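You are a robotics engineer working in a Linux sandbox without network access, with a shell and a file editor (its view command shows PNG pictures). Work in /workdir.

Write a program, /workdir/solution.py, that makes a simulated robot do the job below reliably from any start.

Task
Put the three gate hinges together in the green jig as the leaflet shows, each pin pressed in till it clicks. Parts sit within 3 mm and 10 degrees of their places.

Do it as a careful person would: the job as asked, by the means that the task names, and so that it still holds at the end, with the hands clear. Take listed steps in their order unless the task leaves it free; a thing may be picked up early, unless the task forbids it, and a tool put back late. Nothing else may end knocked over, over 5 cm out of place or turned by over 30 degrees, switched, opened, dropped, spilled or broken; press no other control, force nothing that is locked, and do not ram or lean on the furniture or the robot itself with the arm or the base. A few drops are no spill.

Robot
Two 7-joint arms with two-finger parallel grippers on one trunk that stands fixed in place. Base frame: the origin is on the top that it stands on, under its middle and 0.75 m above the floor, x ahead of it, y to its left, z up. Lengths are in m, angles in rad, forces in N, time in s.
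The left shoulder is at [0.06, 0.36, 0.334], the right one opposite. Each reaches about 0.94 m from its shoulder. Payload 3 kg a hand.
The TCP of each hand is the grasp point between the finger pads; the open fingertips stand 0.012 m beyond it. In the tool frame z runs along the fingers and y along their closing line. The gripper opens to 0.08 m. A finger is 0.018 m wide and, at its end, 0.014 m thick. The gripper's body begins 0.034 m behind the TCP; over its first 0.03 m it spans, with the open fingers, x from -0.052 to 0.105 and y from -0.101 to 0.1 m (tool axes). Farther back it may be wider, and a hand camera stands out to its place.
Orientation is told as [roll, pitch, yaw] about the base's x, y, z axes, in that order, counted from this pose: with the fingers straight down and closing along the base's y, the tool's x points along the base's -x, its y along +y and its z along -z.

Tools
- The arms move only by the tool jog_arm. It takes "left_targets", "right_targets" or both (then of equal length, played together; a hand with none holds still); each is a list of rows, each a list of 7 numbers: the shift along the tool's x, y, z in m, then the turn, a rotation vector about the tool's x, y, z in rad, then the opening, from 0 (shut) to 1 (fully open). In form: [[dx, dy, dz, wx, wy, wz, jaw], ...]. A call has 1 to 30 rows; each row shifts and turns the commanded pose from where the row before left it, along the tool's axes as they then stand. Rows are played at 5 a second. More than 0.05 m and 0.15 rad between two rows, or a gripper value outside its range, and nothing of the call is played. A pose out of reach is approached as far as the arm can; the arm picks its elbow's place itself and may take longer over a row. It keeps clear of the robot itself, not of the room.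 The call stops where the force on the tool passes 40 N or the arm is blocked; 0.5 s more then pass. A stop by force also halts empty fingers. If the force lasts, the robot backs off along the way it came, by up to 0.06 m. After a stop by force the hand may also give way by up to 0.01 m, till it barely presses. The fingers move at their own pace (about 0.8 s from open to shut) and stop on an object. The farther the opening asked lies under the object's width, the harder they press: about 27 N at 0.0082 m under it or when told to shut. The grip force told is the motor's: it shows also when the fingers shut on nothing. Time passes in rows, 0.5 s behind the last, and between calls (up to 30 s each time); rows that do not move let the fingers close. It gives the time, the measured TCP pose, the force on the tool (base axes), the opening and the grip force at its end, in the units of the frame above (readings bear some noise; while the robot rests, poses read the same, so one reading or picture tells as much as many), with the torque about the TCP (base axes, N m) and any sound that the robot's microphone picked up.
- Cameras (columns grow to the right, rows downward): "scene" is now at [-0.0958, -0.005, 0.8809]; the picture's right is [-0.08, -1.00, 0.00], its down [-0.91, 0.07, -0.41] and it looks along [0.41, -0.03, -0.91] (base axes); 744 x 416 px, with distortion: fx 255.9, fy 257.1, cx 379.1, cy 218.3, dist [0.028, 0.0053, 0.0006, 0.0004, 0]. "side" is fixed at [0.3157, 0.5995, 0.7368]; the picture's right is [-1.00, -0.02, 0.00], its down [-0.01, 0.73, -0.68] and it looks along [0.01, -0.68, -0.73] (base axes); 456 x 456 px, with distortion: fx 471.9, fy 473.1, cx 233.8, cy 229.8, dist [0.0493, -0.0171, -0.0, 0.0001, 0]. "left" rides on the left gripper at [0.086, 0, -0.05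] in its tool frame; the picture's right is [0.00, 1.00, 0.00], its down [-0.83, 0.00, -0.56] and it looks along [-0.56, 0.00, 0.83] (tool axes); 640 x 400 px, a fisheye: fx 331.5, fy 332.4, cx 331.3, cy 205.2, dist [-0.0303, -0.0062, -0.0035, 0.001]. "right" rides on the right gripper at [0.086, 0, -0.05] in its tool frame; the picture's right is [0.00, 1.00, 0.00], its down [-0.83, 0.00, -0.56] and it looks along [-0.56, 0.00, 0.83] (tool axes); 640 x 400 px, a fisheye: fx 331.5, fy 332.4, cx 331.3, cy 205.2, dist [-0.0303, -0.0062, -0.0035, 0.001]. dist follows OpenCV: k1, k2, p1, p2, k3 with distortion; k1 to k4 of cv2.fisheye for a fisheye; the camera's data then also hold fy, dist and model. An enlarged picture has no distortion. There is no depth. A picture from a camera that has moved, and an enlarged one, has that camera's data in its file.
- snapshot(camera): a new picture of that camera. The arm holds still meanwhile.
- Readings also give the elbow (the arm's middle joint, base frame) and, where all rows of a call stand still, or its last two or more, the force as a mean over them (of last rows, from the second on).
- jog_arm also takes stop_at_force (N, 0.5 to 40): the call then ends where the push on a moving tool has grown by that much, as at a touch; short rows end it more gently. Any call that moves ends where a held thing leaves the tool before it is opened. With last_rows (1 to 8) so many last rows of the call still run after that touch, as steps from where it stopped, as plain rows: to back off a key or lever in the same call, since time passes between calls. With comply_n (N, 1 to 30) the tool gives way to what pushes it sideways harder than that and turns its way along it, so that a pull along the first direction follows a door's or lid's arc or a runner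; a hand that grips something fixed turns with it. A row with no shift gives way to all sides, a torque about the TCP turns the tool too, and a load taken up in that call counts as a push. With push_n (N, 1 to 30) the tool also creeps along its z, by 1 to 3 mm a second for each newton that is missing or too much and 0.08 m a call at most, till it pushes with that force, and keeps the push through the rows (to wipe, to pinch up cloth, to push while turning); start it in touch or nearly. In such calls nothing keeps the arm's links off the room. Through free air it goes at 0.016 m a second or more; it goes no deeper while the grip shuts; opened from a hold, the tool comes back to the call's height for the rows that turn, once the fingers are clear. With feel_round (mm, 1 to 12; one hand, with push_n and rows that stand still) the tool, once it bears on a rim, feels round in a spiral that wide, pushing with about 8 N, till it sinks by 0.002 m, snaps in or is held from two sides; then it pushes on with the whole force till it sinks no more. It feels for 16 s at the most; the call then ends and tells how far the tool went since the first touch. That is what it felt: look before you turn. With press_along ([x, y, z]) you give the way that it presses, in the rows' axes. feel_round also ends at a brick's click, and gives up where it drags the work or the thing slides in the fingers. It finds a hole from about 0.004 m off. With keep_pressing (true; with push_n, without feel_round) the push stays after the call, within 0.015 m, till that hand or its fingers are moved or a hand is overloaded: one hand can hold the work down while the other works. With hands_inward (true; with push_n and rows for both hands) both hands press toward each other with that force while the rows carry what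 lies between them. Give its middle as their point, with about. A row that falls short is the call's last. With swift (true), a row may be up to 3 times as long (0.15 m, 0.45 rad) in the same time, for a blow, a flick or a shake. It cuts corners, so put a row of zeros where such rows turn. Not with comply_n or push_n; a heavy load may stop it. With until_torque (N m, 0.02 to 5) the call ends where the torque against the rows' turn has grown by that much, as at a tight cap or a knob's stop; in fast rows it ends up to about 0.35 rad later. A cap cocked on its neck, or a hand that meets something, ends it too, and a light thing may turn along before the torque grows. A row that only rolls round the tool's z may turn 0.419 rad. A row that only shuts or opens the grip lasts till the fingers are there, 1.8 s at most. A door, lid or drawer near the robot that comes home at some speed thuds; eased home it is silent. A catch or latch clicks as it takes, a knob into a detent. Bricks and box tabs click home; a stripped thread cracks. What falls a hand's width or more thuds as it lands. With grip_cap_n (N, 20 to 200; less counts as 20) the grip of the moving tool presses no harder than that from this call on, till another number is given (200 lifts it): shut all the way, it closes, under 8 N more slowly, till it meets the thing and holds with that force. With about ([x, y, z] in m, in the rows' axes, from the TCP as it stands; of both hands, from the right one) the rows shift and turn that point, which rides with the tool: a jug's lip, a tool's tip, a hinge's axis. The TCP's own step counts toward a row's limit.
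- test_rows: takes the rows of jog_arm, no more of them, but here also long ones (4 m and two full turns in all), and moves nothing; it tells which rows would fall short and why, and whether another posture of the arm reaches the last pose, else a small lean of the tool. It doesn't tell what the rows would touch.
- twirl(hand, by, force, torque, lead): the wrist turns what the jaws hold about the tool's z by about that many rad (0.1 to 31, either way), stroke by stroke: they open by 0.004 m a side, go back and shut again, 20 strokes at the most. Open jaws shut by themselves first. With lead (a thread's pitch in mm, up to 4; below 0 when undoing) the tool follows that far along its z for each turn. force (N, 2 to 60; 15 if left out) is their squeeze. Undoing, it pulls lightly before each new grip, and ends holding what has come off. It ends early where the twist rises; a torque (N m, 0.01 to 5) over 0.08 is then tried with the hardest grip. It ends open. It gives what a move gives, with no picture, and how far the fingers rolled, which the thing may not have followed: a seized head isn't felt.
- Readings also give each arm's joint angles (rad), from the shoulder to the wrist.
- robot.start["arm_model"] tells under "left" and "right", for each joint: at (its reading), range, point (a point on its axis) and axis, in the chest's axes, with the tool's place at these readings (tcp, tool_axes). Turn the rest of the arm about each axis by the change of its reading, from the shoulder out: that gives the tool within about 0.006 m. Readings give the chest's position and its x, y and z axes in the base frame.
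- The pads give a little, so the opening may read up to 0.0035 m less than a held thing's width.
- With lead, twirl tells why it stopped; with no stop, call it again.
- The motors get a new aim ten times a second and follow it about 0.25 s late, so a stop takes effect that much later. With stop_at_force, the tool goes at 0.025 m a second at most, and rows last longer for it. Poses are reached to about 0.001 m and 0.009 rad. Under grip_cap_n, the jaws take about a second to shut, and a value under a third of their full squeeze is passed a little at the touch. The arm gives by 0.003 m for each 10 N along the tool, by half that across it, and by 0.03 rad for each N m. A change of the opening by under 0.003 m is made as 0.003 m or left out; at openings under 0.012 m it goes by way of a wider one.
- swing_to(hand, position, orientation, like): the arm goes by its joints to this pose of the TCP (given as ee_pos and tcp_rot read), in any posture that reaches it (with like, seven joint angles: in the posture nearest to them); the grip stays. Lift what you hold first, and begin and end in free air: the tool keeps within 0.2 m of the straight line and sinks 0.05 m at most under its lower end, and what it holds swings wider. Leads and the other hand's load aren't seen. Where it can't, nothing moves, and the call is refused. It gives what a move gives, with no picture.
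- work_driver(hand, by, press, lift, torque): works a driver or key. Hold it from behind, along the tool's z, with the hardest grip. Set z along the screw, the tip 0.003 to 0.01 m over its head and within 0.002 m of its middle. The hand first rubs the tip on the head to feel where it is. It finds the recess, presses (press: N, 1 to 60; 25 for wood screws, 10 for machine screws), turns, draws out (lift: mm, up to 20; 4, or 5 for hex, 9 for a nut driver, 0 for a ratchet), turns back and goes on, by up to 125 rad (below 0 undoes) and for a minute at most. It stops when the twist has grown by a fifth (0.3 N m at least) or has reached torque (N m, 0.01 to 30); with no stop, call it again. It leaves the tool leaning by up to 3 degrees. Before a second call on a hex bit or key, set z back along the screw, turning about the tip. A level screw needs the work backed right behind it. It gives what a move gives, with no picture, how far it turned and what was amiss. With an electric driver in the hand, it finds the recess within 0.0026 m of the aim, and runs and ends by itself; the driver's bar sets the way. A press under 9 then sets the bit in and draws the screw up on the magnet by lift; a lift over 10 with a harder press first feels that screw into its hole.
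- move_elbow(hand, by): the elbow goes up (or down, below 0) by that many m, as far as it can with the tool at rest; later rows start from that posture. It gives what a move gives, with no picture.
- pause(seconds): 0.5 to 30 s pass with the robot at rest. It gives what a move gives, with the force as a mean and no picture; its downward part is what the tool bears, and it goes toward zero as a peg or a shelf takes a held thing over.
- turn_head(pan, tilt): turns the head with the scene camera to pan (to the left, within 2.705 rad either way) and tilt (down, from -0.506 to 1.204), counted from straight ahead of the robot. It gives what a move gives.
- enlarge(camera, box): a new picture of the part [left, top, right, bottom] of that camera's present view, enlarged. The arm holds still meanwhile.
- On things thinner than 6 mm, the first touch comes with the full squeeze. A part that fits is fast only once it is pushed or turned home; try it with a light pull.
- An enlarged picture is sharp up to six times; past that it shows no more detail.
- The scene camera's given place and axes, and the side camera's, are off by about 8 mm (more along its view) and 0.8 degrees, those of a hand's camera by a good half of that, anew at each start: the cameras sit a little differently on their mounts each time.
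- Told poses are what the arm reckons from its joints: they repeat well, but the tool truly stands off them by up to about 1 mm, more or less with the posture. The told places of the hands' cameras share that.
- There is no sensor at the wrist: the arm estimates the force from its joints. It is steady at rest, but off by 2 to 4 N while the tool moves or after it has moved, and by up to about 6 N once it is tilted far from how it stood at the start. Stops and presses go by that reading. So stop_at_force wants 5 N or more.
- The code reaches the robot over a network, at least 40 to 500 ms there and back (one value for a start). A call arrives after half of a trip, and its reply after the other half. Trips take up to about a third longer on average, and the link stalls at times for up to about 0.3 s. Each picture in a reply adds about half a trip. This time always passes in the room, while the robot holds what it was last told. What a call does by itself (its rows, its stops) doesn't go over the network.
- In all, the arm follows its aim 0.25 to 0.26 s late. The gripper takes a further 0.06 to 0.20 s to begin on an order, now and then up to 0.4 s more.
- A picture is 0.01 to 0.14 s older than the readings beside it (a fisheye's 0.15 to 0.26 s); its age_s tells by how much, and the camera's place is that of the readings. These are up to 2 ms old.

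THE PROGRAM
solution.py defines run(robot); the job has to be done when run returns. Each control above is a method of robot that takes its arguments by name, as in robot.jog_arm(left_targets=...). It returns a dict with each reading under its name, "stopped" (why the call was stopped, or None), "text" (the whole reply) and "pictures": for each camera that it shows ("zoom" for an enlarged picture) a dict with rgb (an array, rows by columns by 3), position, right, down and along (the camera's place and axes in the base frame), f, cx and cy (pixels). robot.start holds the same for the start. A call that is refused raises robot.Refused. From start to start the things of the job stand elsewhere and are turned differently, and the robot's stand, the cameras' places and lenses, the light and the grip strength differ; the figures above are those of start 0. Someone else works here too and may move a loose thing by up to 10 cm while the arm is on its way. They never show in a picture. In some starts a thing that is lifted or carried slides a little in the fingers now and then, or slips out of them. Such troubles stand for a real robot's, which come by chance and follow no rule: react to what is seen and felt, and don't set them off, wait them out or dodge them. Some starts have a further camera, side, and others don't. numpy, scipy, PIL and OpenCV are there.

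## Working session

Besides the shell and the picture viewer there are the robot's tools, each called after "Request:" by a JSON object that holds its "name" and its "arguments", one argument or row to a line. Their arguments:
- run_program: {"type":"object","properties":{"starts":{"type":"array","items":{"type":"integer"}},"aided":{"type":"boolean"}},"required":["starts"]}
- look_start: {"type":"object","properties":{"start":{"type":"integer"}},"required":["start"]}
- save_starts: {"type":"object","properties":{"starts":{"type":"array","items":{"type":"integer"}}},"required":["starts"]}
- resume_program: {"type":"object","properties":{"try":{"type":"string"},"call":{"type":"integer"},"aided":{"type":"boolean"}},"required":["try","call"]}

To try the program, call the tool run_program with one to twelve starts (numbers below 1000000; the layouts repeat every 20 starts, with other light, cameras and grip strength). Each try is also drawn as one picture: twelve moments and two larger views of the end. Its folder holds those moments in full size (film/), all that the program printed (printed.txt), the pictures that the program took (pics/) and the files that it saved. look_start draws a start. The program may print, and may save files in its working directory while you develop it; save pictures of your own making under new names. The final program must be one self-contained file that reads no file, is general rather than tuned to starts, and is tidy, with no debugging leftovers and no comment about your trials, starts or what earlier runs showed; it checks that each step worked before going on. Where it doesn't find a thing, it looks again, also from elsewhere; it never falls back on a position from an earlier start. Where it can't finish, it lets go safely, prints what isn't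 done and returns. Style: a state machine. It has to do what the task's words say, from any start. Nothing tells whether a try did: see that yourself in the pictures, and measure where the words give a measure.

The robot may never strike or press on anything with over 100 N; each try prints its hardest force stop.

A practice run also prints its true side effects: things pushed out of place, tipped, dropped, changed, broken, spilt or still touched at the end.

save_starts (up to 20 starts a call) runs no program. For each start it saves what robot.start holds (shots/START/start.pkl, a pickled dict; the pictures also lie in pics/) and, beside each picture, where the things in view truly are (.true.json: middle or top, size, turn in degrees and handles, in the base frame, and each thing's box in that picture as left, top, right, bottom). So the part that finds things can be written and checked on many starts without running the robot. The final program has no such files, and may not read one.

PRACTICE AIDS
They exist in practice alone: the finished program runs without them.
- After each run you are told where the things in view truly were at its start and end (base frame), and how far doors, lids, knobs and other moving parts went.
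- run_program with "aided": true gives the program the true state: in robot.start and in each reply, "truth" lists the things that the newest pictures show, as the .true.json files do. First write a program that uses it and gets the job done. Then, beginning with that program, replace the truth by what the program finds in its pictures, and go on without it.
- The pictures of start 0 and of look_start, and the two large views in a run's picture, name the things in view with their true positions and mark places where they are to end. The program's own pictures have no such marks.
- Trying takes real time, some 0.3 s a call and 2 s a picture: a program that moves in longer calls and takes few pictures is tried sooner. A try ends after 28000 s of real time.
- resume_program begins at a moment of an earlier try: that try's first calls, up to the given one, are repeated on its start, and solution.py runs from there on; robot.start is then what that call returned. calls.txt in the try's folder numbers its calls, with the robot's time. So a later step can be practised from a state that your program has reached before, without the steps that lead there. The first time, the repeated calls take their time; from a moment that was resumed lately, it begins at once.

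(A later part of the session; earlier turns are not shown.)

View /workdir/pics/z.png

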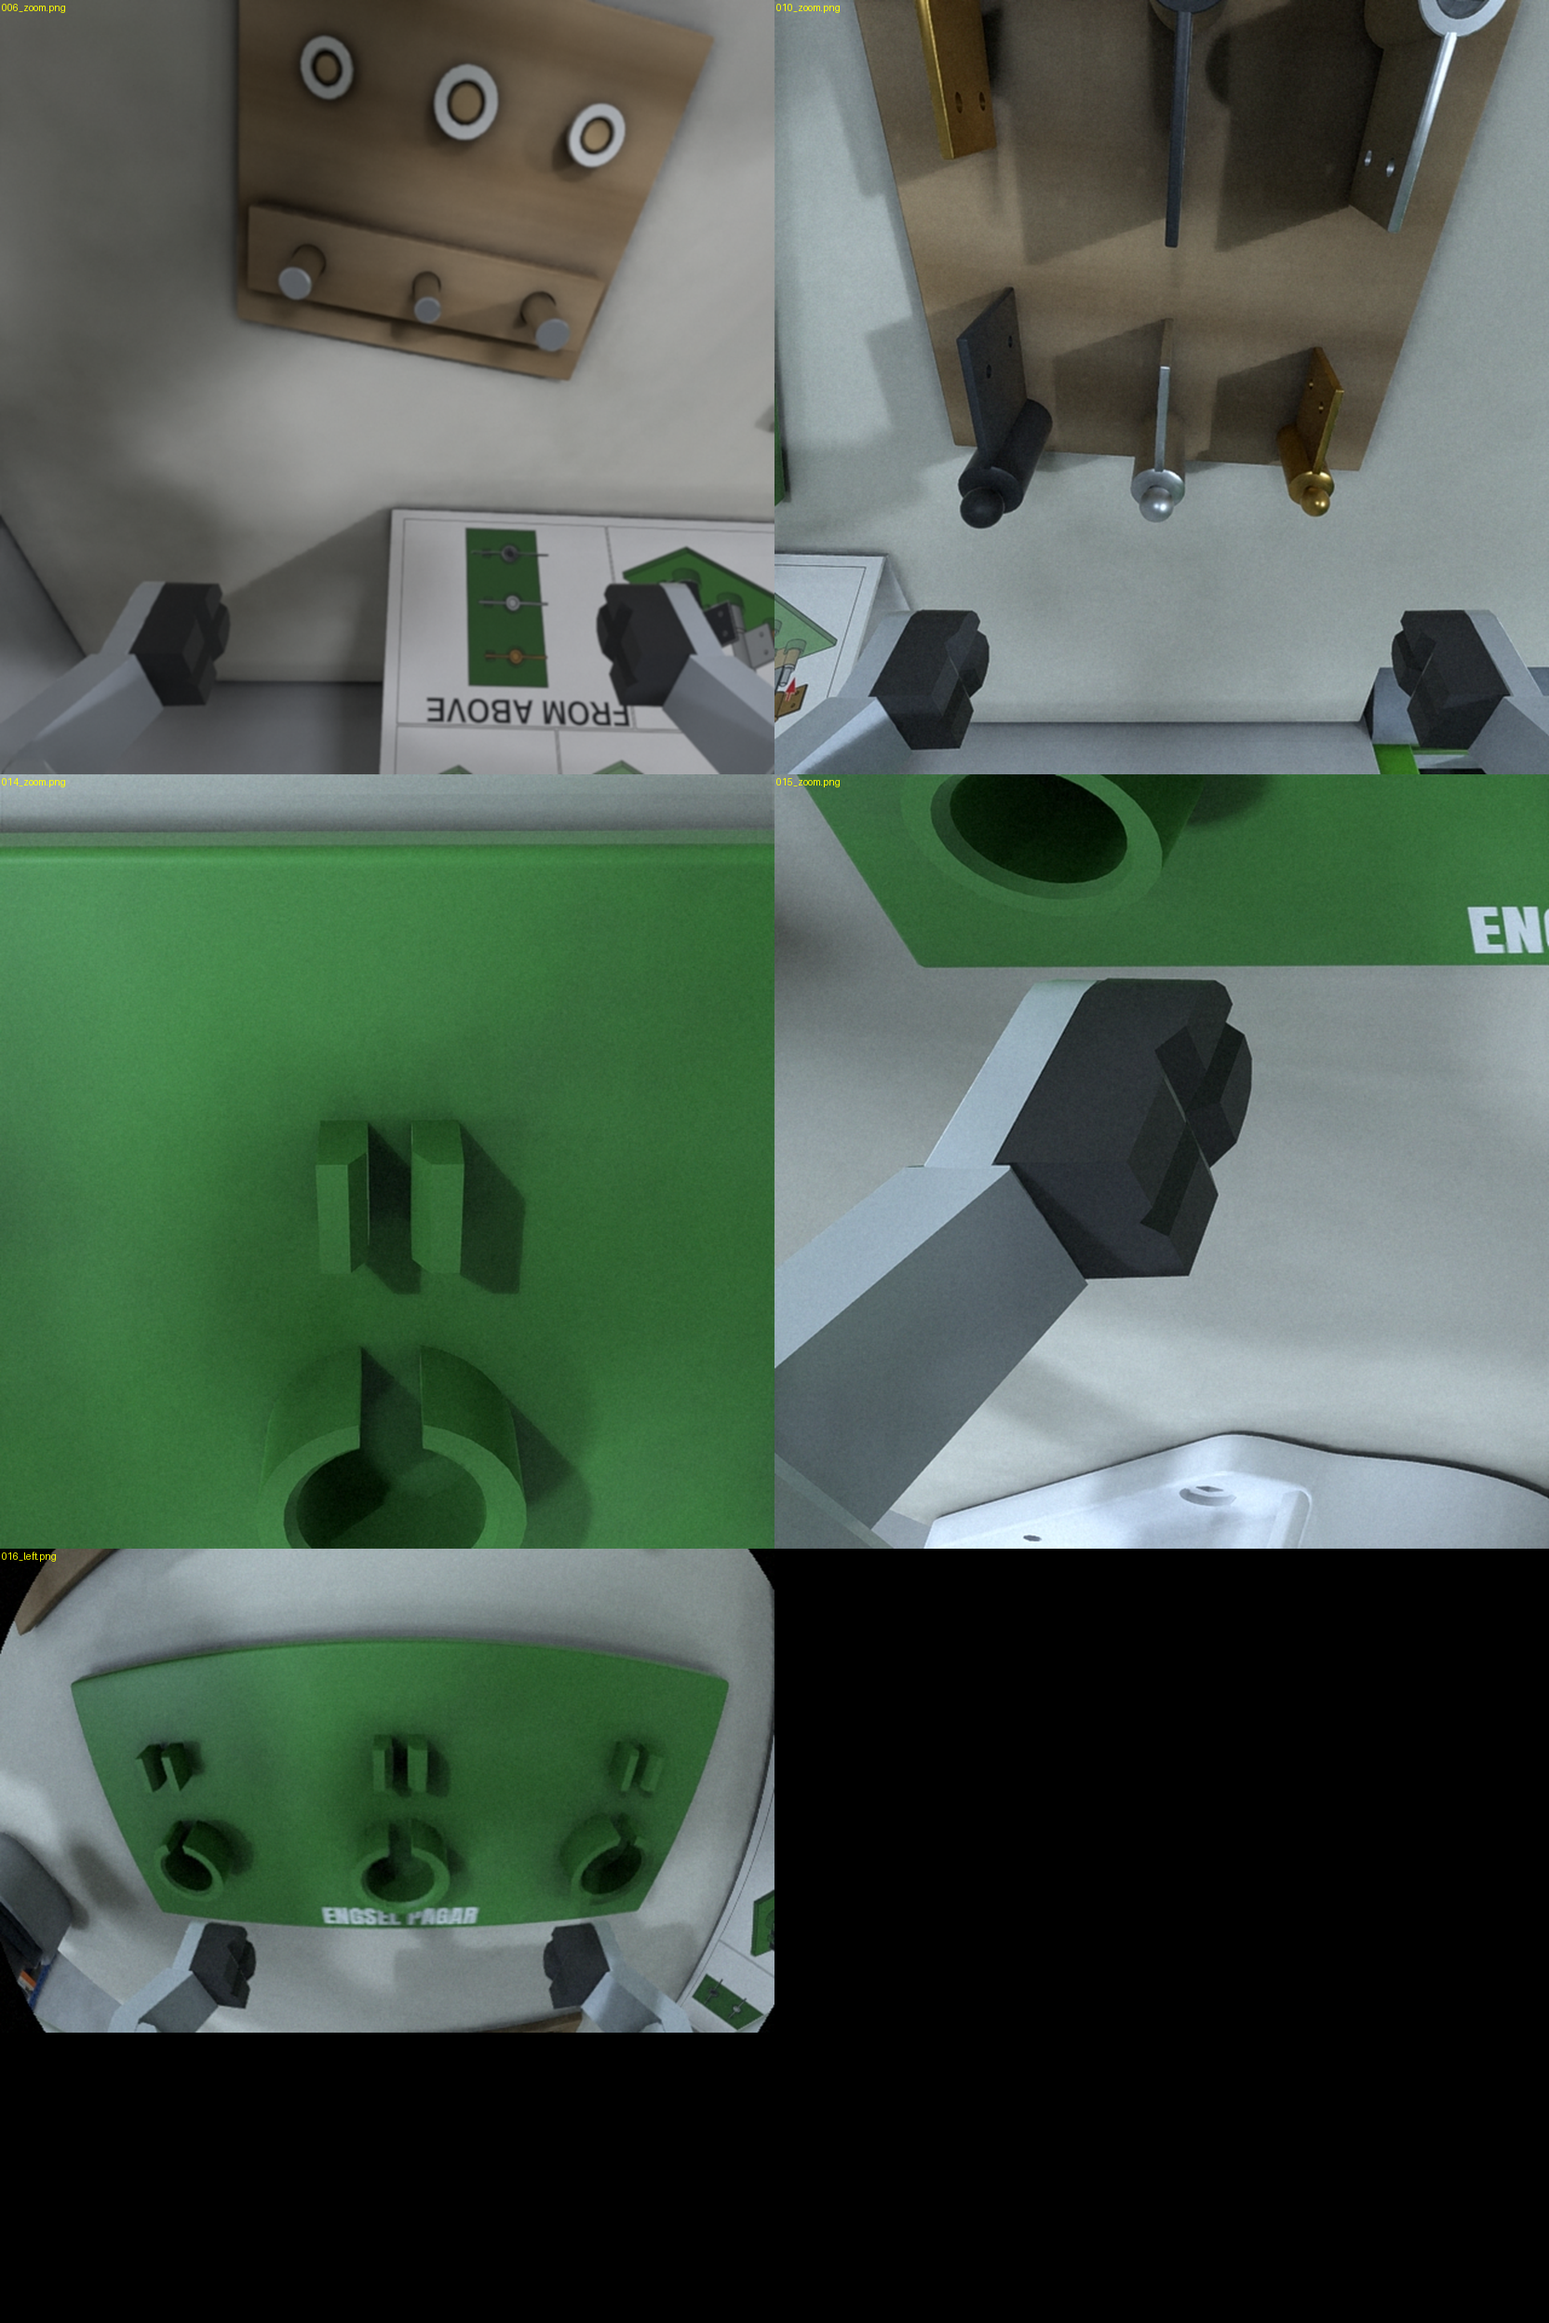

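```bash
cd /workdir; cat > truth.py <<'E'
import json,glob,pickle,numpy as np
def truth(i):
    t={}
    for f in glob.glob(f'/workdir/shots/{i}/pics/*.true.json'):
        for x in json.load(open(f))['things']: t[x['name']]=x
    return t
def start(i): return pickle.load(open(f'/workdir/shots/{i}/start.pkl','rb'))
E
python3 - <<'E'
from truth import *
L=np.array([.06,.36]);R=np.array([.06,-.36])
for i in range(20):
    t=truth(i); s=start(i)
    out=f'{i:2d} '
    for kind in ['lower leaf','upper leaf','hinge pin','nylon washer']:
        out+=' | '
        for sz in ['small','medium','large']:
            x=t.get(sz+' '+kind)
            if x is None: out+=' none     '; continue
            c=np.array(x['centre'][:2]); a=np.radians(x['yaw']); ey=np.array([-np.sin(a),np.cos(a)])
            if 'leaf' in kind: c=c+ey*(x['size'][1]-x['size'][0])/2*(-1 if 'lower' in kind else 1)
            out+=' %.2f/%.2f'%(np.linalg.norm(c-L),np.linalg.norm(c-R))
    print(out)
for i in range(20):
    s=start(i); m=s['arm_model']
    print(i,s['chest position'],m['left']['point'][0],m['right']['point'][0],m['left']['range'][3],s['left_joint angles'],s['right_joint angles'])
    print('    ',{k:(v['rgb'].shape[:2],v['f'],v.get('model')) for k,v in s['pictures'].items()})
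t=truth(0)
names=set()
for i in range(20): names|=set(truth(i))
print(names)
for n in sorted(names): print(n,set(tuple(truth(i)[n]['size']) for i in range(20) if n in truth(i)))
E
```

```text
 0  |  0.26/0.53 0.18/0.67 0.21/0.60 |  0.35/0.72 0.36/0.65 0.39/0.59 |  0.78/0.24 0.83/0.24 0.72/0.26 |  0.80/0.16 0.69/0.18 0.74/0.16
 1  |  0.23/0.58 0.17/0.72 0.19/0.65 |  0.35/0.76 0.36/0.70 0.38/0.64 |  0.72/0.31 0.77/0.31 0.66/0.32 |  0.76/0.23 0.64/0.25 0.70/0.23
 2  |  0.23/0.57 0.17/0.71 0.19/0.64 |  0.35/0.75 0.36/0.69 0.38/0.62 |  0.70/0.29 0.75/0.27 0.65/0.32 |  0.71/0.20 0.61/0.26 0.66/0.22
 3  |  0.29/0.49 0.20/0.63 0.24/0.56 |  0.36/0.68 0.38/0.62 0.42/0.56 |  0.74/0.23 0.80/0.23 0.68/0.23 |  0.79/0.16 0.67/0.16 0.73/0.15
 4  |  0.23/0.58 0.16/0.72 0.18/0.65 |  0.34/0.77 0.35/0.71 0.37/0.65 |  0.73/0.28 0.79/0.31 0.67/0.26 |  0.81/0.25 0.69/0.19 0.75/0.21
 5  |  0.25/0.57 0.17/0.70 0.20/0.63 |  0.35/0.76 0.36/0.70 0.39/0.64 |  0.71/0.26 0.77/0.28 0.65/0.25 |  0.78/0.21 0.66/0.17 0.72/0.18
 6  |  0.26/0.48 0.13/0.62 0.19/0.55 |  0.27/0.65 0.31/0.58 0.35/0.51 |  0.77/0.21 0.83/0.22 0.71/0.21 |  0.81/0.14 0.69/0.13 0.75/0.13
 7  |  0.20/0.60 0.18/0.74 0.18/0.67 |  0.35/0.77 0.35/0.70 0.36/0.64 |  0.71/0.25 0.77/0.25 0.66/0.26 |  0.75/0.17 0.63/0.19 0.69/0.17
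 8  |  0.33/0.45 0.23/0.59 0.28/0.52 |  0.39/0.64 0.42/0.58 0.46/0.52 |  0.87/0.31 0.93/0.34 0.81/0.30 |  0.91/0.28 0.79/0.22 0.85/0.24
 9  |  0.24/0.55 0.17/0.69 0.20/0.62 |  0.34/0.74 0.36/0.67 0.38/0.61 |  0.69/0.24 0.74/0.22 0.63/0.26 |  0.72/0.14 0.60/0.20 0.66/0.16
10  |  0.29/0.50 0.19/0.64 0.23/0.57 |  0.35/0.70 0.37/0.64 0.41/0.58 |  0.80/0.30 0.85/0.29 0.76/0.31 |  0.81/0.21 0.71/0.24 0.76/0.22
11  |  0.22/0.59 0.17/0.73 0.18/0.66 |  0.34/0.77 0.35/0.71 0.37/0.64 |  0.76/0.30 0.81/0.28 0.71/0.32 |  0.76/0.20 0.66/0.25 0.71/0.22
12  |  0.25/0.56 0.16/0.69 0.20/0.62 |  0.33/0.76 0.35/0.70 0.38/0.65 |  0.74/0.33 0.80/0.33 0.69/0.34 |  0.78/0.25 0.66/0.26 0.72/0.25
13  |  0.35/0.45 0.22/0.58 0.28/0.51 |  0.36/0.66 0.40/0.61 0.45/0.56 |  0.78/0.27 0.83/0.27 0.72/0.27 |  0.81/0.20 0.69/0.20 0.75/0.19
14  |  0.25/0.57 0.17/0.70 0.20/0.63 |  0.35/0.76 0.36/0.70 0.39/0.64 |  0.71/0.24 0.76/0.21 0.67/0.28 |  0.71/0.14 0.62/0.23 0.66/0.18
15  |  0.22/0.55 0.13/0.69 0.16/0.62 |  0.30/0.74 0.32/0.68 0.35/0.62 |  0.73/0.24 0.77/0.22 0.68/0.28 |  0.72/0.15 0.63/0.23 0.68/0.18
16  |  0.28/0.51 0.18/0.64 0.22/0.58 |  0.33/0.71 0.36/0.65 0.40/0.59 |  0.76/0.30 0.82/0.31 0.70/0.29 |  0.82/0.24 0.70/0.21 0.76/0.22
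17  |  0.23/0.57 0.17/0.71 0.19/0.64 |  0.35/0.76 0.36/0.69 0.38/0.63 |  0.71/0.24 0.77/0.23 0.66/0.26 |  0.75/0.15 0.63/0.19 0.69/0.16
18  |  0.23/0.57 0.16/0.71 0.19/0.64 |  0.34/0.77 0.35/0.70 0.37/0.64 |  0.71/0.24 0.77/0.26 0.65/0.23 |  0.78/0.19 0.67/0.15 0.72/0.16
19  |  0.27/0.48 0.15/0.62 0.21/0.55 |  0.29/0.68 0.33/0.61 0.37/0.55 |  0.74/0.21 0.80/0.21 0.69/0.23 |  0.77/0.13 0.66/0.17 0.71/0.14
0 [0.0001, -0.0001, 0.3341] [0.06, 0.36, 0.0] [0.06, -0.36, 0.0] [0.10472, 3.03687] [0.099, -0.169, 0.08, 2.498, 0.019, 0.813, 0.166] [0.187, 0.251, 0.068, 1.819, -0.019, 1.072, 0.262]
     {'scene': ((416, 744), 255.9, 'radial'), 'right': ((400, 640), 331.5, 'fisheye'), 'left': ((400, 640), 331.5, 'fisheye'), 'side': ((456, 456), 471.9, 'radial')}
1 [-0.0002, -0.0, 0.3341] [0.06, 0.36, 0.0] [0.06, -0.36, 0.0] [0.10472, 3.03687] [-0.007, -0.316, 0.021, 2.484, 0.009, 0.972, 0.01] [0.298, 0.105, 0.087, 2.089, -0.01, 0.948, 0.393]
     {'scene': ((416, 744), 507.9, 'radial'), 'right': ((400, 640), 331.5, 'fisheye'), 'left': ((400, 640), 331.5, 'fisheye'), 'side': ((456, 456), 464.0, 'radial')}
2 [-0.0, -0.0, 0.334] [0.06, 0.36, 0.0] [0.06, -0.36, 0.0] [0.10472, 3.03687] [-0.012, -0.314, 0.021, 2.484, 0.007, 0.972, 0.003] [0.457, 0.112, 0.073, 2.037, -0.01, 0.99, 0.534]
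     {'scene': ((416, 744), 435.2, 'radial'), 'right': ((400, 640), 331.5, 'fisheye'), 'left': ((400, 640), 331.5, 'fisheye'), 'side': ((456, 456), 592.9, 'radial')}
3 [0.0001, -0.0001, 0.334] [0.06, 0.36, 0.0] [0.06, -0.36, 0.0] [0.10472, 3.03687] [0.087, 0.136, 0.072, 2.096, -0.012, 0.909, 0.166] [0.155, -0.265, 0.126, 2.379, 0.038, 1.023, 0.258]
     {'scene': ((416, 744), 521.2, 'radial'), 'right': ((400, 640), 331.5, 'fisheye'), 'left': ((400, 640), 331.5, 'fisheye'), 'side': ((456, 456), 615.4, 'radial')}
4 [-0.0, 0.0001, 0.3339] [0.06, 0.36, 0.0] [0.06, -0.36, 0.0] [0.10472, 3.03687] [-0.169, -0.126, 0.009, 2.424, 0.0, 0.841, -0.162] [0.426, -0.126, 0.091, 2.442, 0.014, 0.826, 0.504]
     {'scene': ((416, 744), 573.9, 'radial'), 'right': ((400, 640), 331.5, 'fisheye'), 'left': ((400, 640), 331.5, 'fisheye'), 'side': ((456, 456), 615.4, 'radial')}
5 [-0.0001, -0.0, 0.3339] [0.06, 0.36, 0.0] [0.06, -0.36, 0.0] [0.10472, 3.03687] [0.077, -0.349, 0.054, 2.571, 0.023, 0.918, 0.115] [0.281, 0.202, 0.096, 1.861, -0.016, 1.079, 0.391]
     {'scene': ((416, 744), 308.1, 'radial'), 'right': ((400, 640), 331.5, 'fisheye'), 'left': ((400, 640), 331.5, 'fisheye'), 'side': ((456, 456), 466.4, 'radial')}
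6 [-0.0001, -0.0001, 0.3341] [0.06, 0.36, 0.0] [0.06, -0.36, 0.0] [0.10472, 3.03687] [0.188, -0.134, 0.115, 2.37, 0.019, 0.906, 0.286] [0.201, -0.281, 0.148, 2.347, 0.047, 1.075, 0.321]
     {'scene': ((416, 744), 573.9, 'radial'), 'right': ((400, 640), 331.5, 'fisheye'), 'left': ((400, 640), 331.5, 'fisheye'), 'side': ((456, 456), 615.4, 'radial')}
7 [0.0, -0.0001, 0.3338] [0.06, 0.36, 0.0] [0.06, -0.36, 0.0] [0.10472, 3.03687] [0.028, -0.522, 0.0, 2.601, 0.0, 1.063, 0.028] [-0.274, -0.084, 0.723, 2.267, 0.066, 0.939, 0.407]
     {'scene': ((416, 744), 494.8, 'radial'), 'right': ((400, 640), 331.5, 'fisheye'), 'left': ((400, 640), 331.5, 'fisheye'), 'side': ((456, 456), 451.2, 'radial')}
8 [0.0002, -0.0002, 0.334] [0.06, 0.36, 0.0] [0.06, -0.36, 0.0] [0.10472, 3.03687] [0.309, 0.016, 0.115, 2.224, -0.003, 0.902, 0.426] [0.073, -0.072, 0.066, 2.356, 0.003, 0.855, 0.136]
     {'scene': ((416, 744), 307.1, 'radial'), 'right': ((400, 640), 331.5, 'fisheye'), 'left': ((400, 640), 331.5, 'fisheye'), 'side': ((456, 456), 487.0, 'radial')}
9 [-0.0, 0.0001, 0.3341] [0.06, 0.36, 0.0] [0.06, -0.36, 0.0] [0.10472, 3.03687] [-0.112, -0.185, -0.026, 2.41, -0.005, 0.916, -0.133] [0.262, 0.176, 0.093, 1.801, -0.017, 1.166, 0.361]
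     {'scene': ((416, 744), 564.8, 'radial'), 'right': ((400, 640), 331.5, 'fisheye'), 'left': ((400, 640), 331.5, 'fisheye'), 'side': ((456, 456), 486.7, 'radial')}
10 [-0.0001, 0.0001, 0.334] [0.06, 0.36, 0.0] [0.06, -0.36, 0.0] [0.10472, 3.03687] [0.225, -0.108, 0.087, 2.175, 0.01, 1.075, 0.307] [0.162, 0.169, 0.094, 2.054, -0.019, 0.918, 0.267]
     {'scene': ((416, 744), 269.9, 'radial'), 'right': ((400, 640), 331.5, 'fisheye'), 'left': ((400, 640), 331.5, 'fisheye'), 'side': ((456, 456), 615.4, 'radial')}
11 [-0.0, -0.0002, 0.334] [0.06, 0.36, 0.0] [0.06, -0.36, 0.0] [0.10472, 3.03687] [-0.002, -0.061, -0.009, 2.161, -0.002, 1.04, -0.01] [0.382, -0.141, 0.08, 2.204, 0.012, 1.079, 0.457]
     {'scene': ((416, 744), 507.6, 'radial'), 'right': ((400, 640), 331.5, 'fisheye'), 'left': ((400, 640), 331.5, 'fisheye'), 'side': ((456, 456), 462.9, 'radial')}
12 [-0.0, -0.0001, 0.3339] [0.06, 0.36, 0.0] [0.06, -0.36, 0.0] [0.10472, 3.03687] [-0.01, -0.059, -0.005, 2.307, 0.0, 0.894, -0.014] [0.11, -0.099, 0.375, 2.229, 0.044, 1.007, 0.459]
     {'scene': ((416, 744), 573.9, 'radial'), 'right': ((400, 640), 331.5, 'fisheye'), 'left': ((400, 640), 331.5, 'fisheye'), 'side': ((456, 456), 615.4, 'radial')}
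13 [0.0001, -0.0001, 0.3339] [0.06, 0.36, 0.0] [0.06, -0.36, 0.0] [0.10472, 3.03687] [0.175, 0.005, 0.079, 2.243, -0.002, 0.894, 0.255] [0.119, -0.377, 0.143, 2.468, 0.061, 1.049, 0.222]
     {'scene': ((416, 744), 548.7, 'radial'), 'right': ((400, 640), 331.5, 'fisheye'), 'left': ((400, 640), 331.5, 'fisheye'), 'side': ((456, 456), 487.4, 'radial')}
14 [-0.0, 0.0, 0.334] [0.06, 0.36, 0.0] [0.06, -0.36, 0.0] [0.10472, 3.03687] [-0.188, -0.211, 0.003, 2.461, 0.0, 0.89, -0.187] [0.414, 0.243, 0.098, 1.847, -0.028, 1.054, 0.524]
     {'scene': ((416, 744), 322.2, 'radial'), 'right': ((400, 640), 331.5, 'fisheye'), 'left': ((400, 640), 331.5, 'fisheye'), 'side': ((456, 456), 524.4, 'radial')}
15 [-0.0001, -0.0001, 0.3339] [0.06, 0.36, 0.0] [0.06, -0.36, 0.0] [0.10472, 3.03687] [0.138, -0.457, 0.086, 2.517, 0.044, 1.08, 0.194] [0.382, 0.099, 0.082, 2.093, -0.01, 0.949, 0.468]
     {'scene': ((416, 744), 481.5, 'radial'), 'right': ((400, 640), 331.5, 'fisheye'), 'left': ((400, 640), 331.5, 'fisheye'), 'side': ((456, 456), 478.8, 'radial')}
16 [0.0002, 0.0001, 0.3339] [0.06, 0.36, 0.0] [0.06, -0.36, 0.0] [0.10472, 3.03687] [0.108, -0.393, 0.066, 2.459, 0.028, 1.073, 0.157] [0.349, -0.014, 0.084, 2.164, 0.002, 0.991, 0.435]
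     {'scene': ((416, 744), 541.2, 'radial'), 'right': ((400, 640), 331.5, 'fisheye'), 'left': ((400, 640), 331.5, 'fisheye'), 'side': ((456, 456), 615.4, 'radial')}
17 [0.0001, -0.0001, 0.3338] [0.06, 0.36, 0.0] [0.06, -0.36, 0.0] [0.10472, 3.03687] [-0.07, -0.148, -0.002, 2.37, 0.0, 0.92, -0.07] [0.255, 0.223, 0.063, 1.969, -0.017, 0.949, 0.326]
     {'scene': ((416, 744), 281.9, 'radial'), 'right': ((400, 640), 331.5, 'fisheye'), 'left': ((400, 640), 331.5, 'fisheye'), 'side': ((456, 456), 606.0, 'radial')}
18 [0.0002, 0.0, 0.334] [0.06, 0.36, 0.0] [0.06, -0.36, 0.0] [0.10472, 3.03687] [-0.014, -0.115, 0.0, 2.265, 0.0, 0.991, -0.014] [0.759, 0.061, -0.253, 2.143, 0.019, 0.939, 0.494]
     {'scene': ((416, 744), 572.2, 'radial'), 'right': ((400, 640), 331.5, 'fisheye'), 'left': ((400, 640), 331.5, 'fisheye'), 'side': ((456, 456), 615.4, 'radial')}
19 [-0.0001, 0.0, 0.334] [0.06, 0.36, 0.0] [0.06, -0.36, 0.0] [0.10472, 3.03687] [0.068, -0.108, 0.035, 2.269, 0.005, 0.981, 0.099] [-0.297, -0.168, 0.628, 2.436, 0.129, 0.845, 0.239]
     {'scene': ((416, 744), 278.8, 'radial'), 'right': ((400, 640), 331.5, 'fisheye'), 'left': ((400, 640), 331.5, 'fisheye'), 'side': ((456, 456), 615.4, 'radial')}
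{'hinge leaf board', 'small hinge pin', 'small nylon washer', 'medium nylon washer', 'large nylon washer', 'hinge pin board', 'small upper leaf', 'medium upper leaf', 'medium lower leaf', 'medium hinge pin', 'hinge leaflet', 'large upper leaf', 'small lower leaf', 'hinge jig', 'large hinge pin', 'large lower leaf'}
hinge jig {(0.26, 0.13, 0.028)}
hinge leaf board {(0.22, 0.22, 0.011)}
hinge leaflet {(0.42, 0.193, 0.265)}
hinge pin board {(0.2, 0.17, 0.027)}
large hinge pin {(0.016, 0.016, 0.052)}
large lower leaf {(0.027, 0.083, 0.056)}
large nylon washer {(0.026, 0.027, 0.005)}
large upper leaf {(0.027, 0.083, 0.073)}
medium hinge pin {(0.014, 0.014, 0.052)}
medium lower leaf {(0.024, 0.073, 0.049)}
medium nylon washer {(0.023, 0.024, 0.005)}
medium upper leaf {(0.024, 0.073, 0.065)}
small hinge pin {(0.012, 0.012, 0.052)}
small lower leaf {(0.021, 0.063, 0.042)}
small nylon washer {(0.02, 0.021, 0.005)}
small upper leaf {(0.021, 0.063, 0.056)}
```

```bash
cd /workdir; cat > xlib.py <<'E'
import numpy as np, time, pickle
from scipy.spatial.transform import Rotation as Rot
R0=np.diag([-1.,1,-1])
def Rof(rpy): return Rot.from_euler('xyz',rpy).as_matrix()@R0
class X:
    def __init__(s,robot): s.robot=robot; s.r=robot.start; s.log=[]
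    def call(s,n,quiet=False,**k):
        t=time.time(); r=getattr(s.robot,n)(**k)
        if not quiet: print(n,'real %.1f'%(time.time()-t),'sim',r.get('time_s'),r['stopped'])
        if 'left_ee_pos' in r: s.r=r
        s.log.append((n,k,r))
        return r
    def rows(s,h,way,jaw=1.0,step=0.035,turn=0.14):
        r=s.r; p0=np.array(r[h+'_ee_pos']); Ra=Rof(r[h+'_tcp_rot']); rows=[]
        for p,rpy in way:
            p=np.array(p,float); Rb=Rof(rpy) if np.ndim(rpy)==1 else rpy
            w=Rot.from_matrix(Ra.T@Rb).as_rotvec()
            n=int(max(np.linalg.norm(p-p0)/step,np.linalg.norm(w)/turn))+1
            for i in range(n):
                rows.append([float(v) for v in list(Ra.T@(p-p0)/n)+list(w/n)+[jaw]]); Ra=Ra@Rot.from_rotvec(w/n).as_matrix()
            p0=p
        return rows
    def move(s,h,p,rpy,jaw=1.0,step=0.035,**k):
        rows=s.rows(h,[(p,rpy)],jaw,step)
        for i in range(0,len(rows),30):
            r=s.call('jog_arm',**{h+'_targets':rows[i:i+30]},**k)
            if r['stopped']: break
        print('  want',np.round(p,4),np.round(rpy,3) if np.ndim(rpy)==1 else '','got',r[h+'_ee_pos'],r[h+'_tcp_rot'],'q',r[h+'_joint angles'],'el',r[h+'_elbow'],'F',r[h+'_force'],'w',r[h+'_gripper_width'],r[h+'_grip_force'])
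        s.extra(r)
        return r
    def extra(s,r):
        for l in r['text'].split('\n'):
            if not l.startswith(('left_','right_','chest','head','time_s')) and 'joints allow' not in l: print('    >',l)
    def test(s,h,way):
        r=s.call('test_rows',quiet=True,**{h+'_targets':s.rows(h,way,step=5,turn=5)})
        return r
    def save(s,name='log.pkl'): pickle.dump(s.log,open(name,'wb'))
E
cat xlib.py > solution.py; cat >> solution.py <<'E'
def run(robot):
    x=X(robot)
    x.move('left',[0.50,0.28,0.36],[0,0,0])
    x.move('right',[0.66,-0.21,0.36],[0,0,0])
    x.move('left',[0.50,0.45,0.33],[0,0,0])
    x.move('right',[0.42,-0.25,0.36],[0,0,0])
    for px in [0.34,0.30,0.27,0.24,0.21,0.18]:
      for yaw in [0,1.57,-1.57,3.1]:
        t=time.time()
        r=x.test('right',[([0.42,-0.3,0.12],[0,0,yaw]),([px,-0.36,0.12],[0,0,yaw]),([px,-0.36,0.025],[0,0,yaw])])
        print(px,yaw,'%.1f'%(time.time()-t),r['text'])
    print(r)
    for p in [[0.22,0.15],[0.22,0.22],[0.22,0.29],[0.22,0.34],[0.15,0.25]]:
      for yaw in [0,1.57,3.1]:
        r=x.test('right',[([0.36,-0.1,0.16],[0,0,yaw]),(p+[0.16],[0,0,yaw]),(p+[0.045],[0,0,yaw])])
        print(p,yaw,r['text'])
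E
```

```text
(no output)
```

Request:
{"name": "run_program", "arguments": {
  "starts": [0]
}}

```text
start 0: the program ran to its end; ended at 22 s after 43 calls; force stops 0; side effects: none; picture: runs/004_start0/film.png
truly, at the start (base frame, m): hinge jig middle [0.299, -0.034, 0.014], turned -21.0 degrees; small lower leaf middle [0.23, 0.148, 0.032], turned -95.0 degrees; small nylon washer middle [0.211, -0.421, 0.023], turned -101.0 degrees; small upper leaf middle [0.374, 0.277, 0.039], turned -95.0 degrees; medium lower leaf middle [0.245, 0.287, 0.036], turned -95.0 degrees; medium nylon washer middle [0.234, -0.303, 0.023], turned -101.0 degrees; medium upper leaf middle [0.365, 0.207, 0.043], turned -95.0 degrees; large lower leaf middle [0.243, 0.217, 0.039], turned -95.0 degrees; large nylon washer middle [0.223, -0.362, 0.023], turned -101.0 degrees; large upper leaf middle [0.356, 0.138, 0.048], turned -95.0 degrees; small hinge pin middle [0.301, -0.377, 0.037], turned -11.0 degrees; medium hinge pin middle [0.29, -0.436, 0.037], turned -11.0 degrees; large hinge pin middle [0.313, -0.318, 0.037], turned -11.0 degrees; hinge leaflet middle [0.58, -0.191, 0.133], turned -92.0 degrees; hinge leaf board middle [0.3, 0.212, 0.006], turned -95.0 degrees
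truly, at the end (base frame, m): hinge jig middle [0.299, -0.034, 0.014], turned -21.0 degrees; small lower leaf middle [0.23, 0.148, 0.032], turned -95.0 degrees; small nylon washer middle [0.211, -0.421, 0.023], turned -101.0 degrees; small upper leaf middle [0.374, 0.277, 0.039], turned -95.0 degrees; medium lower leaf middle [0.245, 0.287, 0.036], turned -95.0 degrees; medium nylon washer middle [0.234, -0.303, 0.023], turned -101.0 degrees; medium upper leaf middle [0.365, 0.207, 0.043], turned -95.0 degrees; large lower leaf middle [0.243, 0.217, 0.039], turned -95.0 degrees; large nylon washer middle [0.223, -0.362, 0.023], turned -101.0 degrees; large upper leaf middle [0.356, 0.138, 0.048], turned -95.0 degrees; small hinge pin middle [0.301, -0.377, 0.037], turned -11.0 degrees; medium hinge pin middle [0.29, -0.436, 0.037], turned -11.0 degrees; large hinge pin middle [0.313, -0.318, 0.037], turned -11.0 degrees; hinge leaflet middle [0.58, -0.191, 0.133], turned -92.0 degrees; hinge pin board middle [0.262, -0.369, 0.014], turned -101.0 degrees; hinge leaf board middle [0.3, 0.212, 0.006], turned -95.0 degrees
ure reaches the last pose from here)
0.18 3.1 0.5 right hand would fall short: row 2, 3 (row 2: the arm would meet the robot's body; short by 0.162 m and 0.0 rad; no clear posture reaches the last pose from here)
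{'stopped': None, 'text': "right hand would fall short: row 2, 3 (row 2: the arm would meet the robot's body; short by 0.162 m and 0.0 rad; no clear posture reaches the last pose from here)", 'right hand would fall short': "row 2, 3 (row 2: the arm would meet the robot's body; short by 0.162 m and 0.0 rad; no clear posture reaches the last pose from here)", 'pictures': {}}
[0.22, 0.15] 0 every row is in reach
[0.22, 0.15] 1.57 every row is in reach
[0.22, 0.15] 3.1 every row is in reach
[0.22, 0.22] 0 every row is in reach
[0.22, 0.22] 1.57 every row is in reach
[0.22, 0.22] 3.1 every row is in reach
[0.22, 0.29] 0 right hand would fall short: row 3 (row 3: the arm would meet the robot's body; short by 0.057 m and 0.0 rad; no clear posture reaches the last pose from here; it does with the tool turned by [0.0, 0.524, 0.0] rad about the base axes)
[0.22, 0.29] 1.57 right hand would fall short: row 3 (row 3: the arm would meet the robot's body; short by 0.072 m and 0.0 rad; no clear posture reaches the last pose from here; it does with the tool turned by [0.0, 0.524, 0.0] rad about the base axes)
[0.22, 0.29] 3.1 every row is in reach
[0.22, 0.34] 0 right hand would fall short: row 2, 3 (row 2: the arm would meet the other arm; short by 0.045 m and 0.0 rad; no clear posture reaches the last pose from here)
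[0.22, 0.34] 1.57 right hand would fall short: row 2, 3 (row 2: the arm would meet the other arm; short by 0.046 m and 0.0 rad; no clear posture reaches the last pose from here)
[0.22, 0.34] 3.1 right hand would fall short: row 2, 3 (row 2: the arm would meet the other arm; short by 0.046 m and 0.0 rad; another posture of the arm reaches the last pose)
[0.15, 0.25] 0 right hand would fall short: row 2, 3 (row 2: the arm would meet the other arm; short by 0.028 m and 0.0 rad; no clear posture reaches the last pose from here)
[0.15, 0.25] 1.57 right hand would fall short: row 2, 3 (row 2: the arm would meet the other arm; short by 0.028 m and 0.0 rad; no clear posture reaches the last pose from here; it does with the tool turned by [0.367, 0.367, 0.0] rad about the base axes)
[0.15, 0.25] 3.1 right hand would fall short: row 2, 3 (row 2: the arm would meet the other arm; short by 0.028 m and 0.0 rad; no clear posture reaches the last pose from here)
```

```bash
cd /workdir; cat $(ls -d runs/* | tail -1)/printed.txt | cut -c1-600
```

```text
jog_arm real 1.0 sim 1.5 None
  want [0.5  0.28 0.36] [0 0 0] got [0.5, 0.2798, 0.3602] [0.0, 0.0, 0.0] q [0.099, -0.325, 0.075, 2.344, 0.026, 1.121, 0.159] el [0.037, 0.3559, 0.6599] F [-0.4, -1.0, 0.6] w 0.08 0.0
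jog_arm real 0.8 sim 2.8 None
  want [ 0.66 -0.21  0.36] [0 0 0] got [0.6595, -0.2102, 0.3597] [-0.001, 0.0, -0.002] q [0.183, 0.195, 0.068, 1.745, -0.014, 1.203, 0.255] el [0.199, -0.3288, 0.6283] F [1.2, 0.3, -2.4] w 0.08 0.0
jog_arm real 1.3 sim 4.9 None
  want [0.5  0.45 0.33] [0 0 0] got [0.5002, 0.4509, 0.3299] [-0.002, 0.002, 0.0] q [-0.047, -0.293, -0.148, 2.391, -0.049, 1.042, -0.164] el [0.0461, 0.3721, 0.6599] F [-0.3, -1.8, -1.3] w 0.08 0.1
jog_arm real 1.5 sim 7.3 None
  want [ 0.42 -0.25  0.36] [0 0 0] got [0.4198, -0.2502, 0.3594] [0.001, -0.002, -0.002] q [0.204, -0.559, 0.082, 2.543, 0.047, 1.154, 0.257] el [-0.0371, -0.373, 0.6461] F [0.4, 0.1, -1.1] w 0.08 0.1
0.34 0 0.6 every row is in reach
0.34 1.57 0.5 every row is in reach
0.34 -1.57 0.4 every row is in reach
0.34 3.1 0.6 right hand would fall short: row 3 (row 3: the arm would meet the robot's body; short by 0.068 m and 0.0 rad; another posture of the arm reaches the last pose)
0.3 0 0.4 right hand would fall short: row 2, 3 (row 2: the arm would meet the robot's body; short by 0.025 m and 0.0 rad; another posture of the arm reaches the last pose)
0.3 1.57 0.4 right hand would fall short: row 2, 3 (row 2: the arm would meet the robot's body; short by 0.025 m and 0.0 rad; another posture of the arm reaches the last pose)
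0.3 -1.57 0.5 right hand would fall short: row 2, 3 (row 2: the arm would meet the robot's body; short by 0.025 m and 0.0 rad; another posture of the arm reaches the last pose)
0.3 3.1 0.6 right hand would fall short: row 2, 3 (row 2: the arm would meet the robot's body; short by 0.043 m and 0.0 rad; another posture of the arm reaches the last pose)
0.27 0 0.4 right hand would fall short: row 2, 3 (row 2: the arm would meet the robot's body; short by 0.056 m and 0.0 rad; another posture of the arm reaches the last pose)
0.27 1.57 0.4 right hand would fall short: row 2, 3 (row 2: joint 4 at its end (1 is at the shoulder); short by 0.056 m and 0.0 rad; another posture of the arm reaches the last pose)
0.27 -1.57 0.5 right hand would fall short: row 2, 3 (row 2: joint 4 at its end (1 is at the shoulder); short by 0.056 m and 0.0 rad; another posture of the arm reaches the last pose)
0.27 3.1 0.5 right hand would fall short: row 2, 3 (row 2: the arm would meet the robot's body; short by 0.073 m and 0.0 rad; another posture of the arm reaches the last pose)
0.24 0 0.4 right hand would fall short: row 2, 3 (row 2: the arm would meet the robot's body; short by 0.086 m and 0.0 rad; no clear posture reaches the last pose from here; it does with the tool turned by [-0.367, 0.367, 0.0] rad about the base axes)
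0.24 1.57 0.7 right hand would fall short: row 2, 3 (row 2: the arm would meet the robot's body; short by 0.102 m and 0.0 rad; no clear posture reaches the last pose from here; it does with the tool turned by [-0.367, 0.367, 0.0] rad about the base axes)
0.24 -1.57 0.4 right hand would fall short: row 2, 3 (row 2: the arm would meet the robot's body; short by 0.088 m and 0.0 rad; no clear posture reaches the last pose from here; it does with the tool turned by [0.0, 0.524, 0.0] rad about the base axes)
0.24 3.1 0.5 right hand would fall short: row 2, 3 (row 2: the arm would meet the robot's body; short by 0.102 m and 0.0 rad; another posture of the arm reaches the last pose)
0.21 0 0.4 right hand would fall short: row 2, 3 (row 2: the arm would meet the robot's body; short by 0.115 m and 0.0 rad; no clear posture reaches the last pose from here)
0.21 1.57 0.4 right hand would fall short: row 2, 3 (row 2: joint 4 at its end (1 is at the shoulder); short by 0.115 m and 0.0 rad; no clear posture reaches the last pose from here)
0.21 -1.57 0.4 right hand would fall short: row 2, 3 (row 2: the arm would meet the robot's body; short by 0.115 m and 0.0 rad; no clear posture reaches the last pose from here)
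0.21 3.1 0.5 right hand would fall short: row 2, 3 (row 2: the arm would meet the robot's body; short by 0.132 m and 0.0 rad; no clear posture reaches the last pose from here; it does with the tool turned by [-0.175, 0.192, 0.0] rad about the base axes)
0.18 0 0.3 right hand would fall short: row 2, 3 (row 2: joint 4 at its end (1 is at the shoulder); short by 0.145 m and 0.0 rad; no clear posture reaches the last pose from here)
0.18 1.57 0.4 right hand would fall short: row 2, 3 (row 2: joint 4 at its end (1 is at the shoulder); short by 0.145 m and 0.0 rad; no clear posture reaches the last pose from here)
0.18 -1.57 0.4 right hand would fall short: row 2, 3 (row 2: joint 4 at its end (1 is at the shoulder); short by 0.144 m and 0.0 rad; no clear posture reaches the last pose from here)
0.18 3.1 0.5 right hand would fall short: row 2, 3 (row 2: the arm would meet the robot's body; short by 0.162 m and 0.0 rad; no clear posture reaches the last pose from here)
{'stopped': None, 'text': "right hand would fall short: row 2, 3 (row 2: the arm would meet the robot's body; short by 0.162 m and 0.0 rad; no clear posture reaches the last pose from here)", 'right hand would fall short': "row 2, 3 (row 2: the arm would meet the robot's body; short by 0.162 m and 0.0 rad; no clear posture reaches the last pose from here)", 'pictures': {}}
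[0.22, 0.15] 0 every row is in reach
[0.22, 0.15] 1.57 every row is in reach
[0.22, 0.15] 3.1 every row is in reach
[0.22, 0.22] 0 every row is in reach
[0.22, 0.22] 1.57 every row is in reach
[0.22, 0.22] 3.1 every row is in reach
[0.22, 0.29] 0 right hand would fall short: row 3 (row 3: the arm would meet the robot's body; short by 0.057 m and 0.0 rad; no clear posture reaches the last pose from here; it does with the tool turned by [0.0, 0.524, 0.0] rad about the base axes)
[0.22, 0.29] 1.57 right hand would fall short: row 3 (row 3: the arm would meet the robot's body; short by 0.072 m and 0.0 rad; no clear posture reaches the last pose from here; it does with the tool turned by [0.0, 0.524, 0.0] rad about the base axes)
[0.22, 0.29] 3.1 every row is in reach
[0.22, 0.34] 0 right hand would fall short: row 2, 3 (row 2: the arm would meet the other arm; short by 0.045 m and 0.0 rad; no clear posture reaches the last pose from here)
[0.22, 0.34] 1.57 right hand would fall short: row 2, 3 (row 2: the arm would meet the other arm; short by 0.046 m and 0.0 rad; no clear posture reaches the last pose from here)
[0.22, 0.34] 3.1 right hand would fall short: row 2, 3 (row 2: the arm would meet the other arm; short by 0.046 m and 0.0 rad; another posture of the arm reaches the last pose)
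[0.15, 0.25] 0 right hand would fall short: row 2, 3 (row 2: the arm would meet the other arm; short by 0.028 m and 0.0 rad; no clear posture reaches the last pose from here)
[0.15, 0.25] 1.57 right hand would fall short: row 2, 3 (row 2: the arm would meet the other arm; short by 0.028 m and 0.0 rad; no clear posture reaches the last pose from here; it does with the tool turned by [0.367, 0.367, 0.0] rad about the base axes)
[0.15, 0.25] 3.1 right hand would fall short: row 2, 3 (row 2: the arm would meet the other arm; short by 0.028 m and 0.0 rad; no clear posture reaches the last pose from here)
```

```bash
cd /workdir; cat > kin.py <<'E'
import numpy as np
from scipy.spatial.transform import Rotation as Rot
R0=np.diag([-1.,1,-1])
def Rof(rpy): return Rot.from_euler('xyz',rpy).as_matrix()@R0
def rpy_of(R): return Rot.from_matrix(R@R0).as_euler('xyz')
A=[0,0,0,0.0825,-0.0825,0,0.088]; D=[0.333,0,0.316,0,0.384,0,0]; AL=np.array([0,-1,1,1,-1,1,1])*np.pi/2
SIGN={'right':np.array([1,1,1,-1,1,-1,1.]),'left':np.array([-1,1,-1,-1,-1,-1,-1.])}
OFF={'right':np.array([0,0,0,0,0,np.pi,np.pi/4]),'left':np.array([0,0,0,0,0,np.pi,-np.pi/4])}
BASE={'right':np.array([.06,-.36,.001]),'left':np.array([.06,.36,.001])}
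LO=np.array([-2.86234,-1.72788,-2.86234,0.10472,-2.86234,-0.57596,-3.64774]);HI=np.array([2.86234,1.72788,2.86234,3.03687,2.86234,3.12414,2.07694])
def frames(h,q):
    q=np.atleast_2d(q)*SIGN[h]+OFF[h]; n=len(q)
    T=np.tile(np.eye(4),(n,1,1)); T[:,:3,3]=BASE[h]; out=[T]
    for i in range(7):
        c,s=np.cos(q[:,i]),np.sin(q[:,i]); ca,sa=np.cos(AL[i]),np.sin(AL[i])
        M=np.zeros((n,4,4)); M[:,0,0]=c;M[:,0,1]=-s;M[:,0,3]=A[i]
        M[:,1,0]=s*ca;M[:,1,1]=c*ca;M[:,1,2]=-sa;M[:,1,3]=-sa*D[i]
        M[:,2,0]=s*sa;M[:,2,1]=c*sa;M[:,2,2]=ca;M[:,2,3]=ca*D[i];M[:,3,3]=1
        T=T@M; out.append(T)
    M=np.eye(4); M[:3,:3]=Rot.from_rotvec([0,0,np.pi-OFF[h][6]]).as_matrix(); M[2,3]=0.207
    out.append(T@M)
    return np.stack(out,1)
if __name__=='__main__':
    from truth import *
    for i in [0,7,12,19]:
        s=start(i)
        for h in ['left','right']:
            F=frames(h,s[h+'_joint angles'])[0]
            print(h,F[8,:3,3].round(4),s[h+'_ee_pos'],rpy_of(F[8,:3,:3]).round(3),s[h+'_tcp_rot'],F[4,:3,3].round(4),s[h+'_elbow'])
    for h,q in [('right',[0.688, -1.251, -0.939, 3.028, -0.909, 1.321, 0.581]),('left',[0.548, 0.286, 0.417, 2.522, -0.323, 0.372, -0.693])]:
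        F=frames(h,q)[0]; print(F[8,:3,3].round(4),rpy_of(F[8,:3,:3]).round(3),F[4,:3,3])
E
python3 kin.py
```

```text
left [0.5044 0.2796 0.248 ] [0.5045, 0.2791, 0.2486] [-0.     0.001  0.001] [0.0, 0.0, 0.0] [0.0871 0.3507 0.6593] [0.0869, 0.351, 0.6589]
right [ 0.6637 -0.2062  0.3015] [0.6641, -0.2062, 0.3015] [ 0. -0. -0.] [-0.001, 0.0, -0.002] [ 0.2144 -0.3251  0.6197] [0.2149, -0.3251, 0.6198]
left [0.4373 0.3494 0.3272] [0.4377, 0.349, 0.3275] [0. 0. 0.] [0.0, 0.0, 0.0] [-0.026   0.3624  0.6491] [-0.0261, 0.362, 0.6491]
right [ 0.5165 -0.1355  0.2866] [0.5166, -0.1355, 0.2865] [-0.002 -0.001  0.001] [-0.001, 0.0, 0.0] [ 0.1086 -0.317   0.6541] [0.109, -0.317, 0.6539]
left [0.5625 0.3675 0.271 ] [0.5622, 0.368, 0.2713] [-0.     0.     0.001] [0.0, 0.0, 0.001] [0.1237 0.361  0.6543] [0.123, 0.361, 0.6539]
right [ 0.5085 -0.1191  0.3127] [0.5091, -0.1196, 0.3134] [0.    0.002 0.001] [0.0, 0.0, 0.0] [ 0.1016 -0.325   0.656 ] [0.1009, -0.3249, 0.6562]
left [0.5581 0.3081 0.3048] [0.5581, 0.3081, 0.305] [-0.     0.001 -0.001] [0.0, 0.0, 0.0] [0.1076 0.3539 0.657 ] [0.1069, 0.354, 0.657]
right [ 0.5021 -0.2063  0.2566] [0.5022, -0.2062, 0.2567] [-0.002 -0.002 -0.001] [0.0, -0.002, -0.002] [ 0.0866 -0.3174  0.6567] [0.0871, -0.3169, 0.657]
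[ 0.3099 -0.3818  0.2258] [0.002 0.003 0.012] [-0.11763108 -0.59218815  0.47959571]
[ 0.3008 -0.0305  0.0803] [ 0.003 -0.    -1.945] [0.18045629 0.24733231 0.61588388]
```

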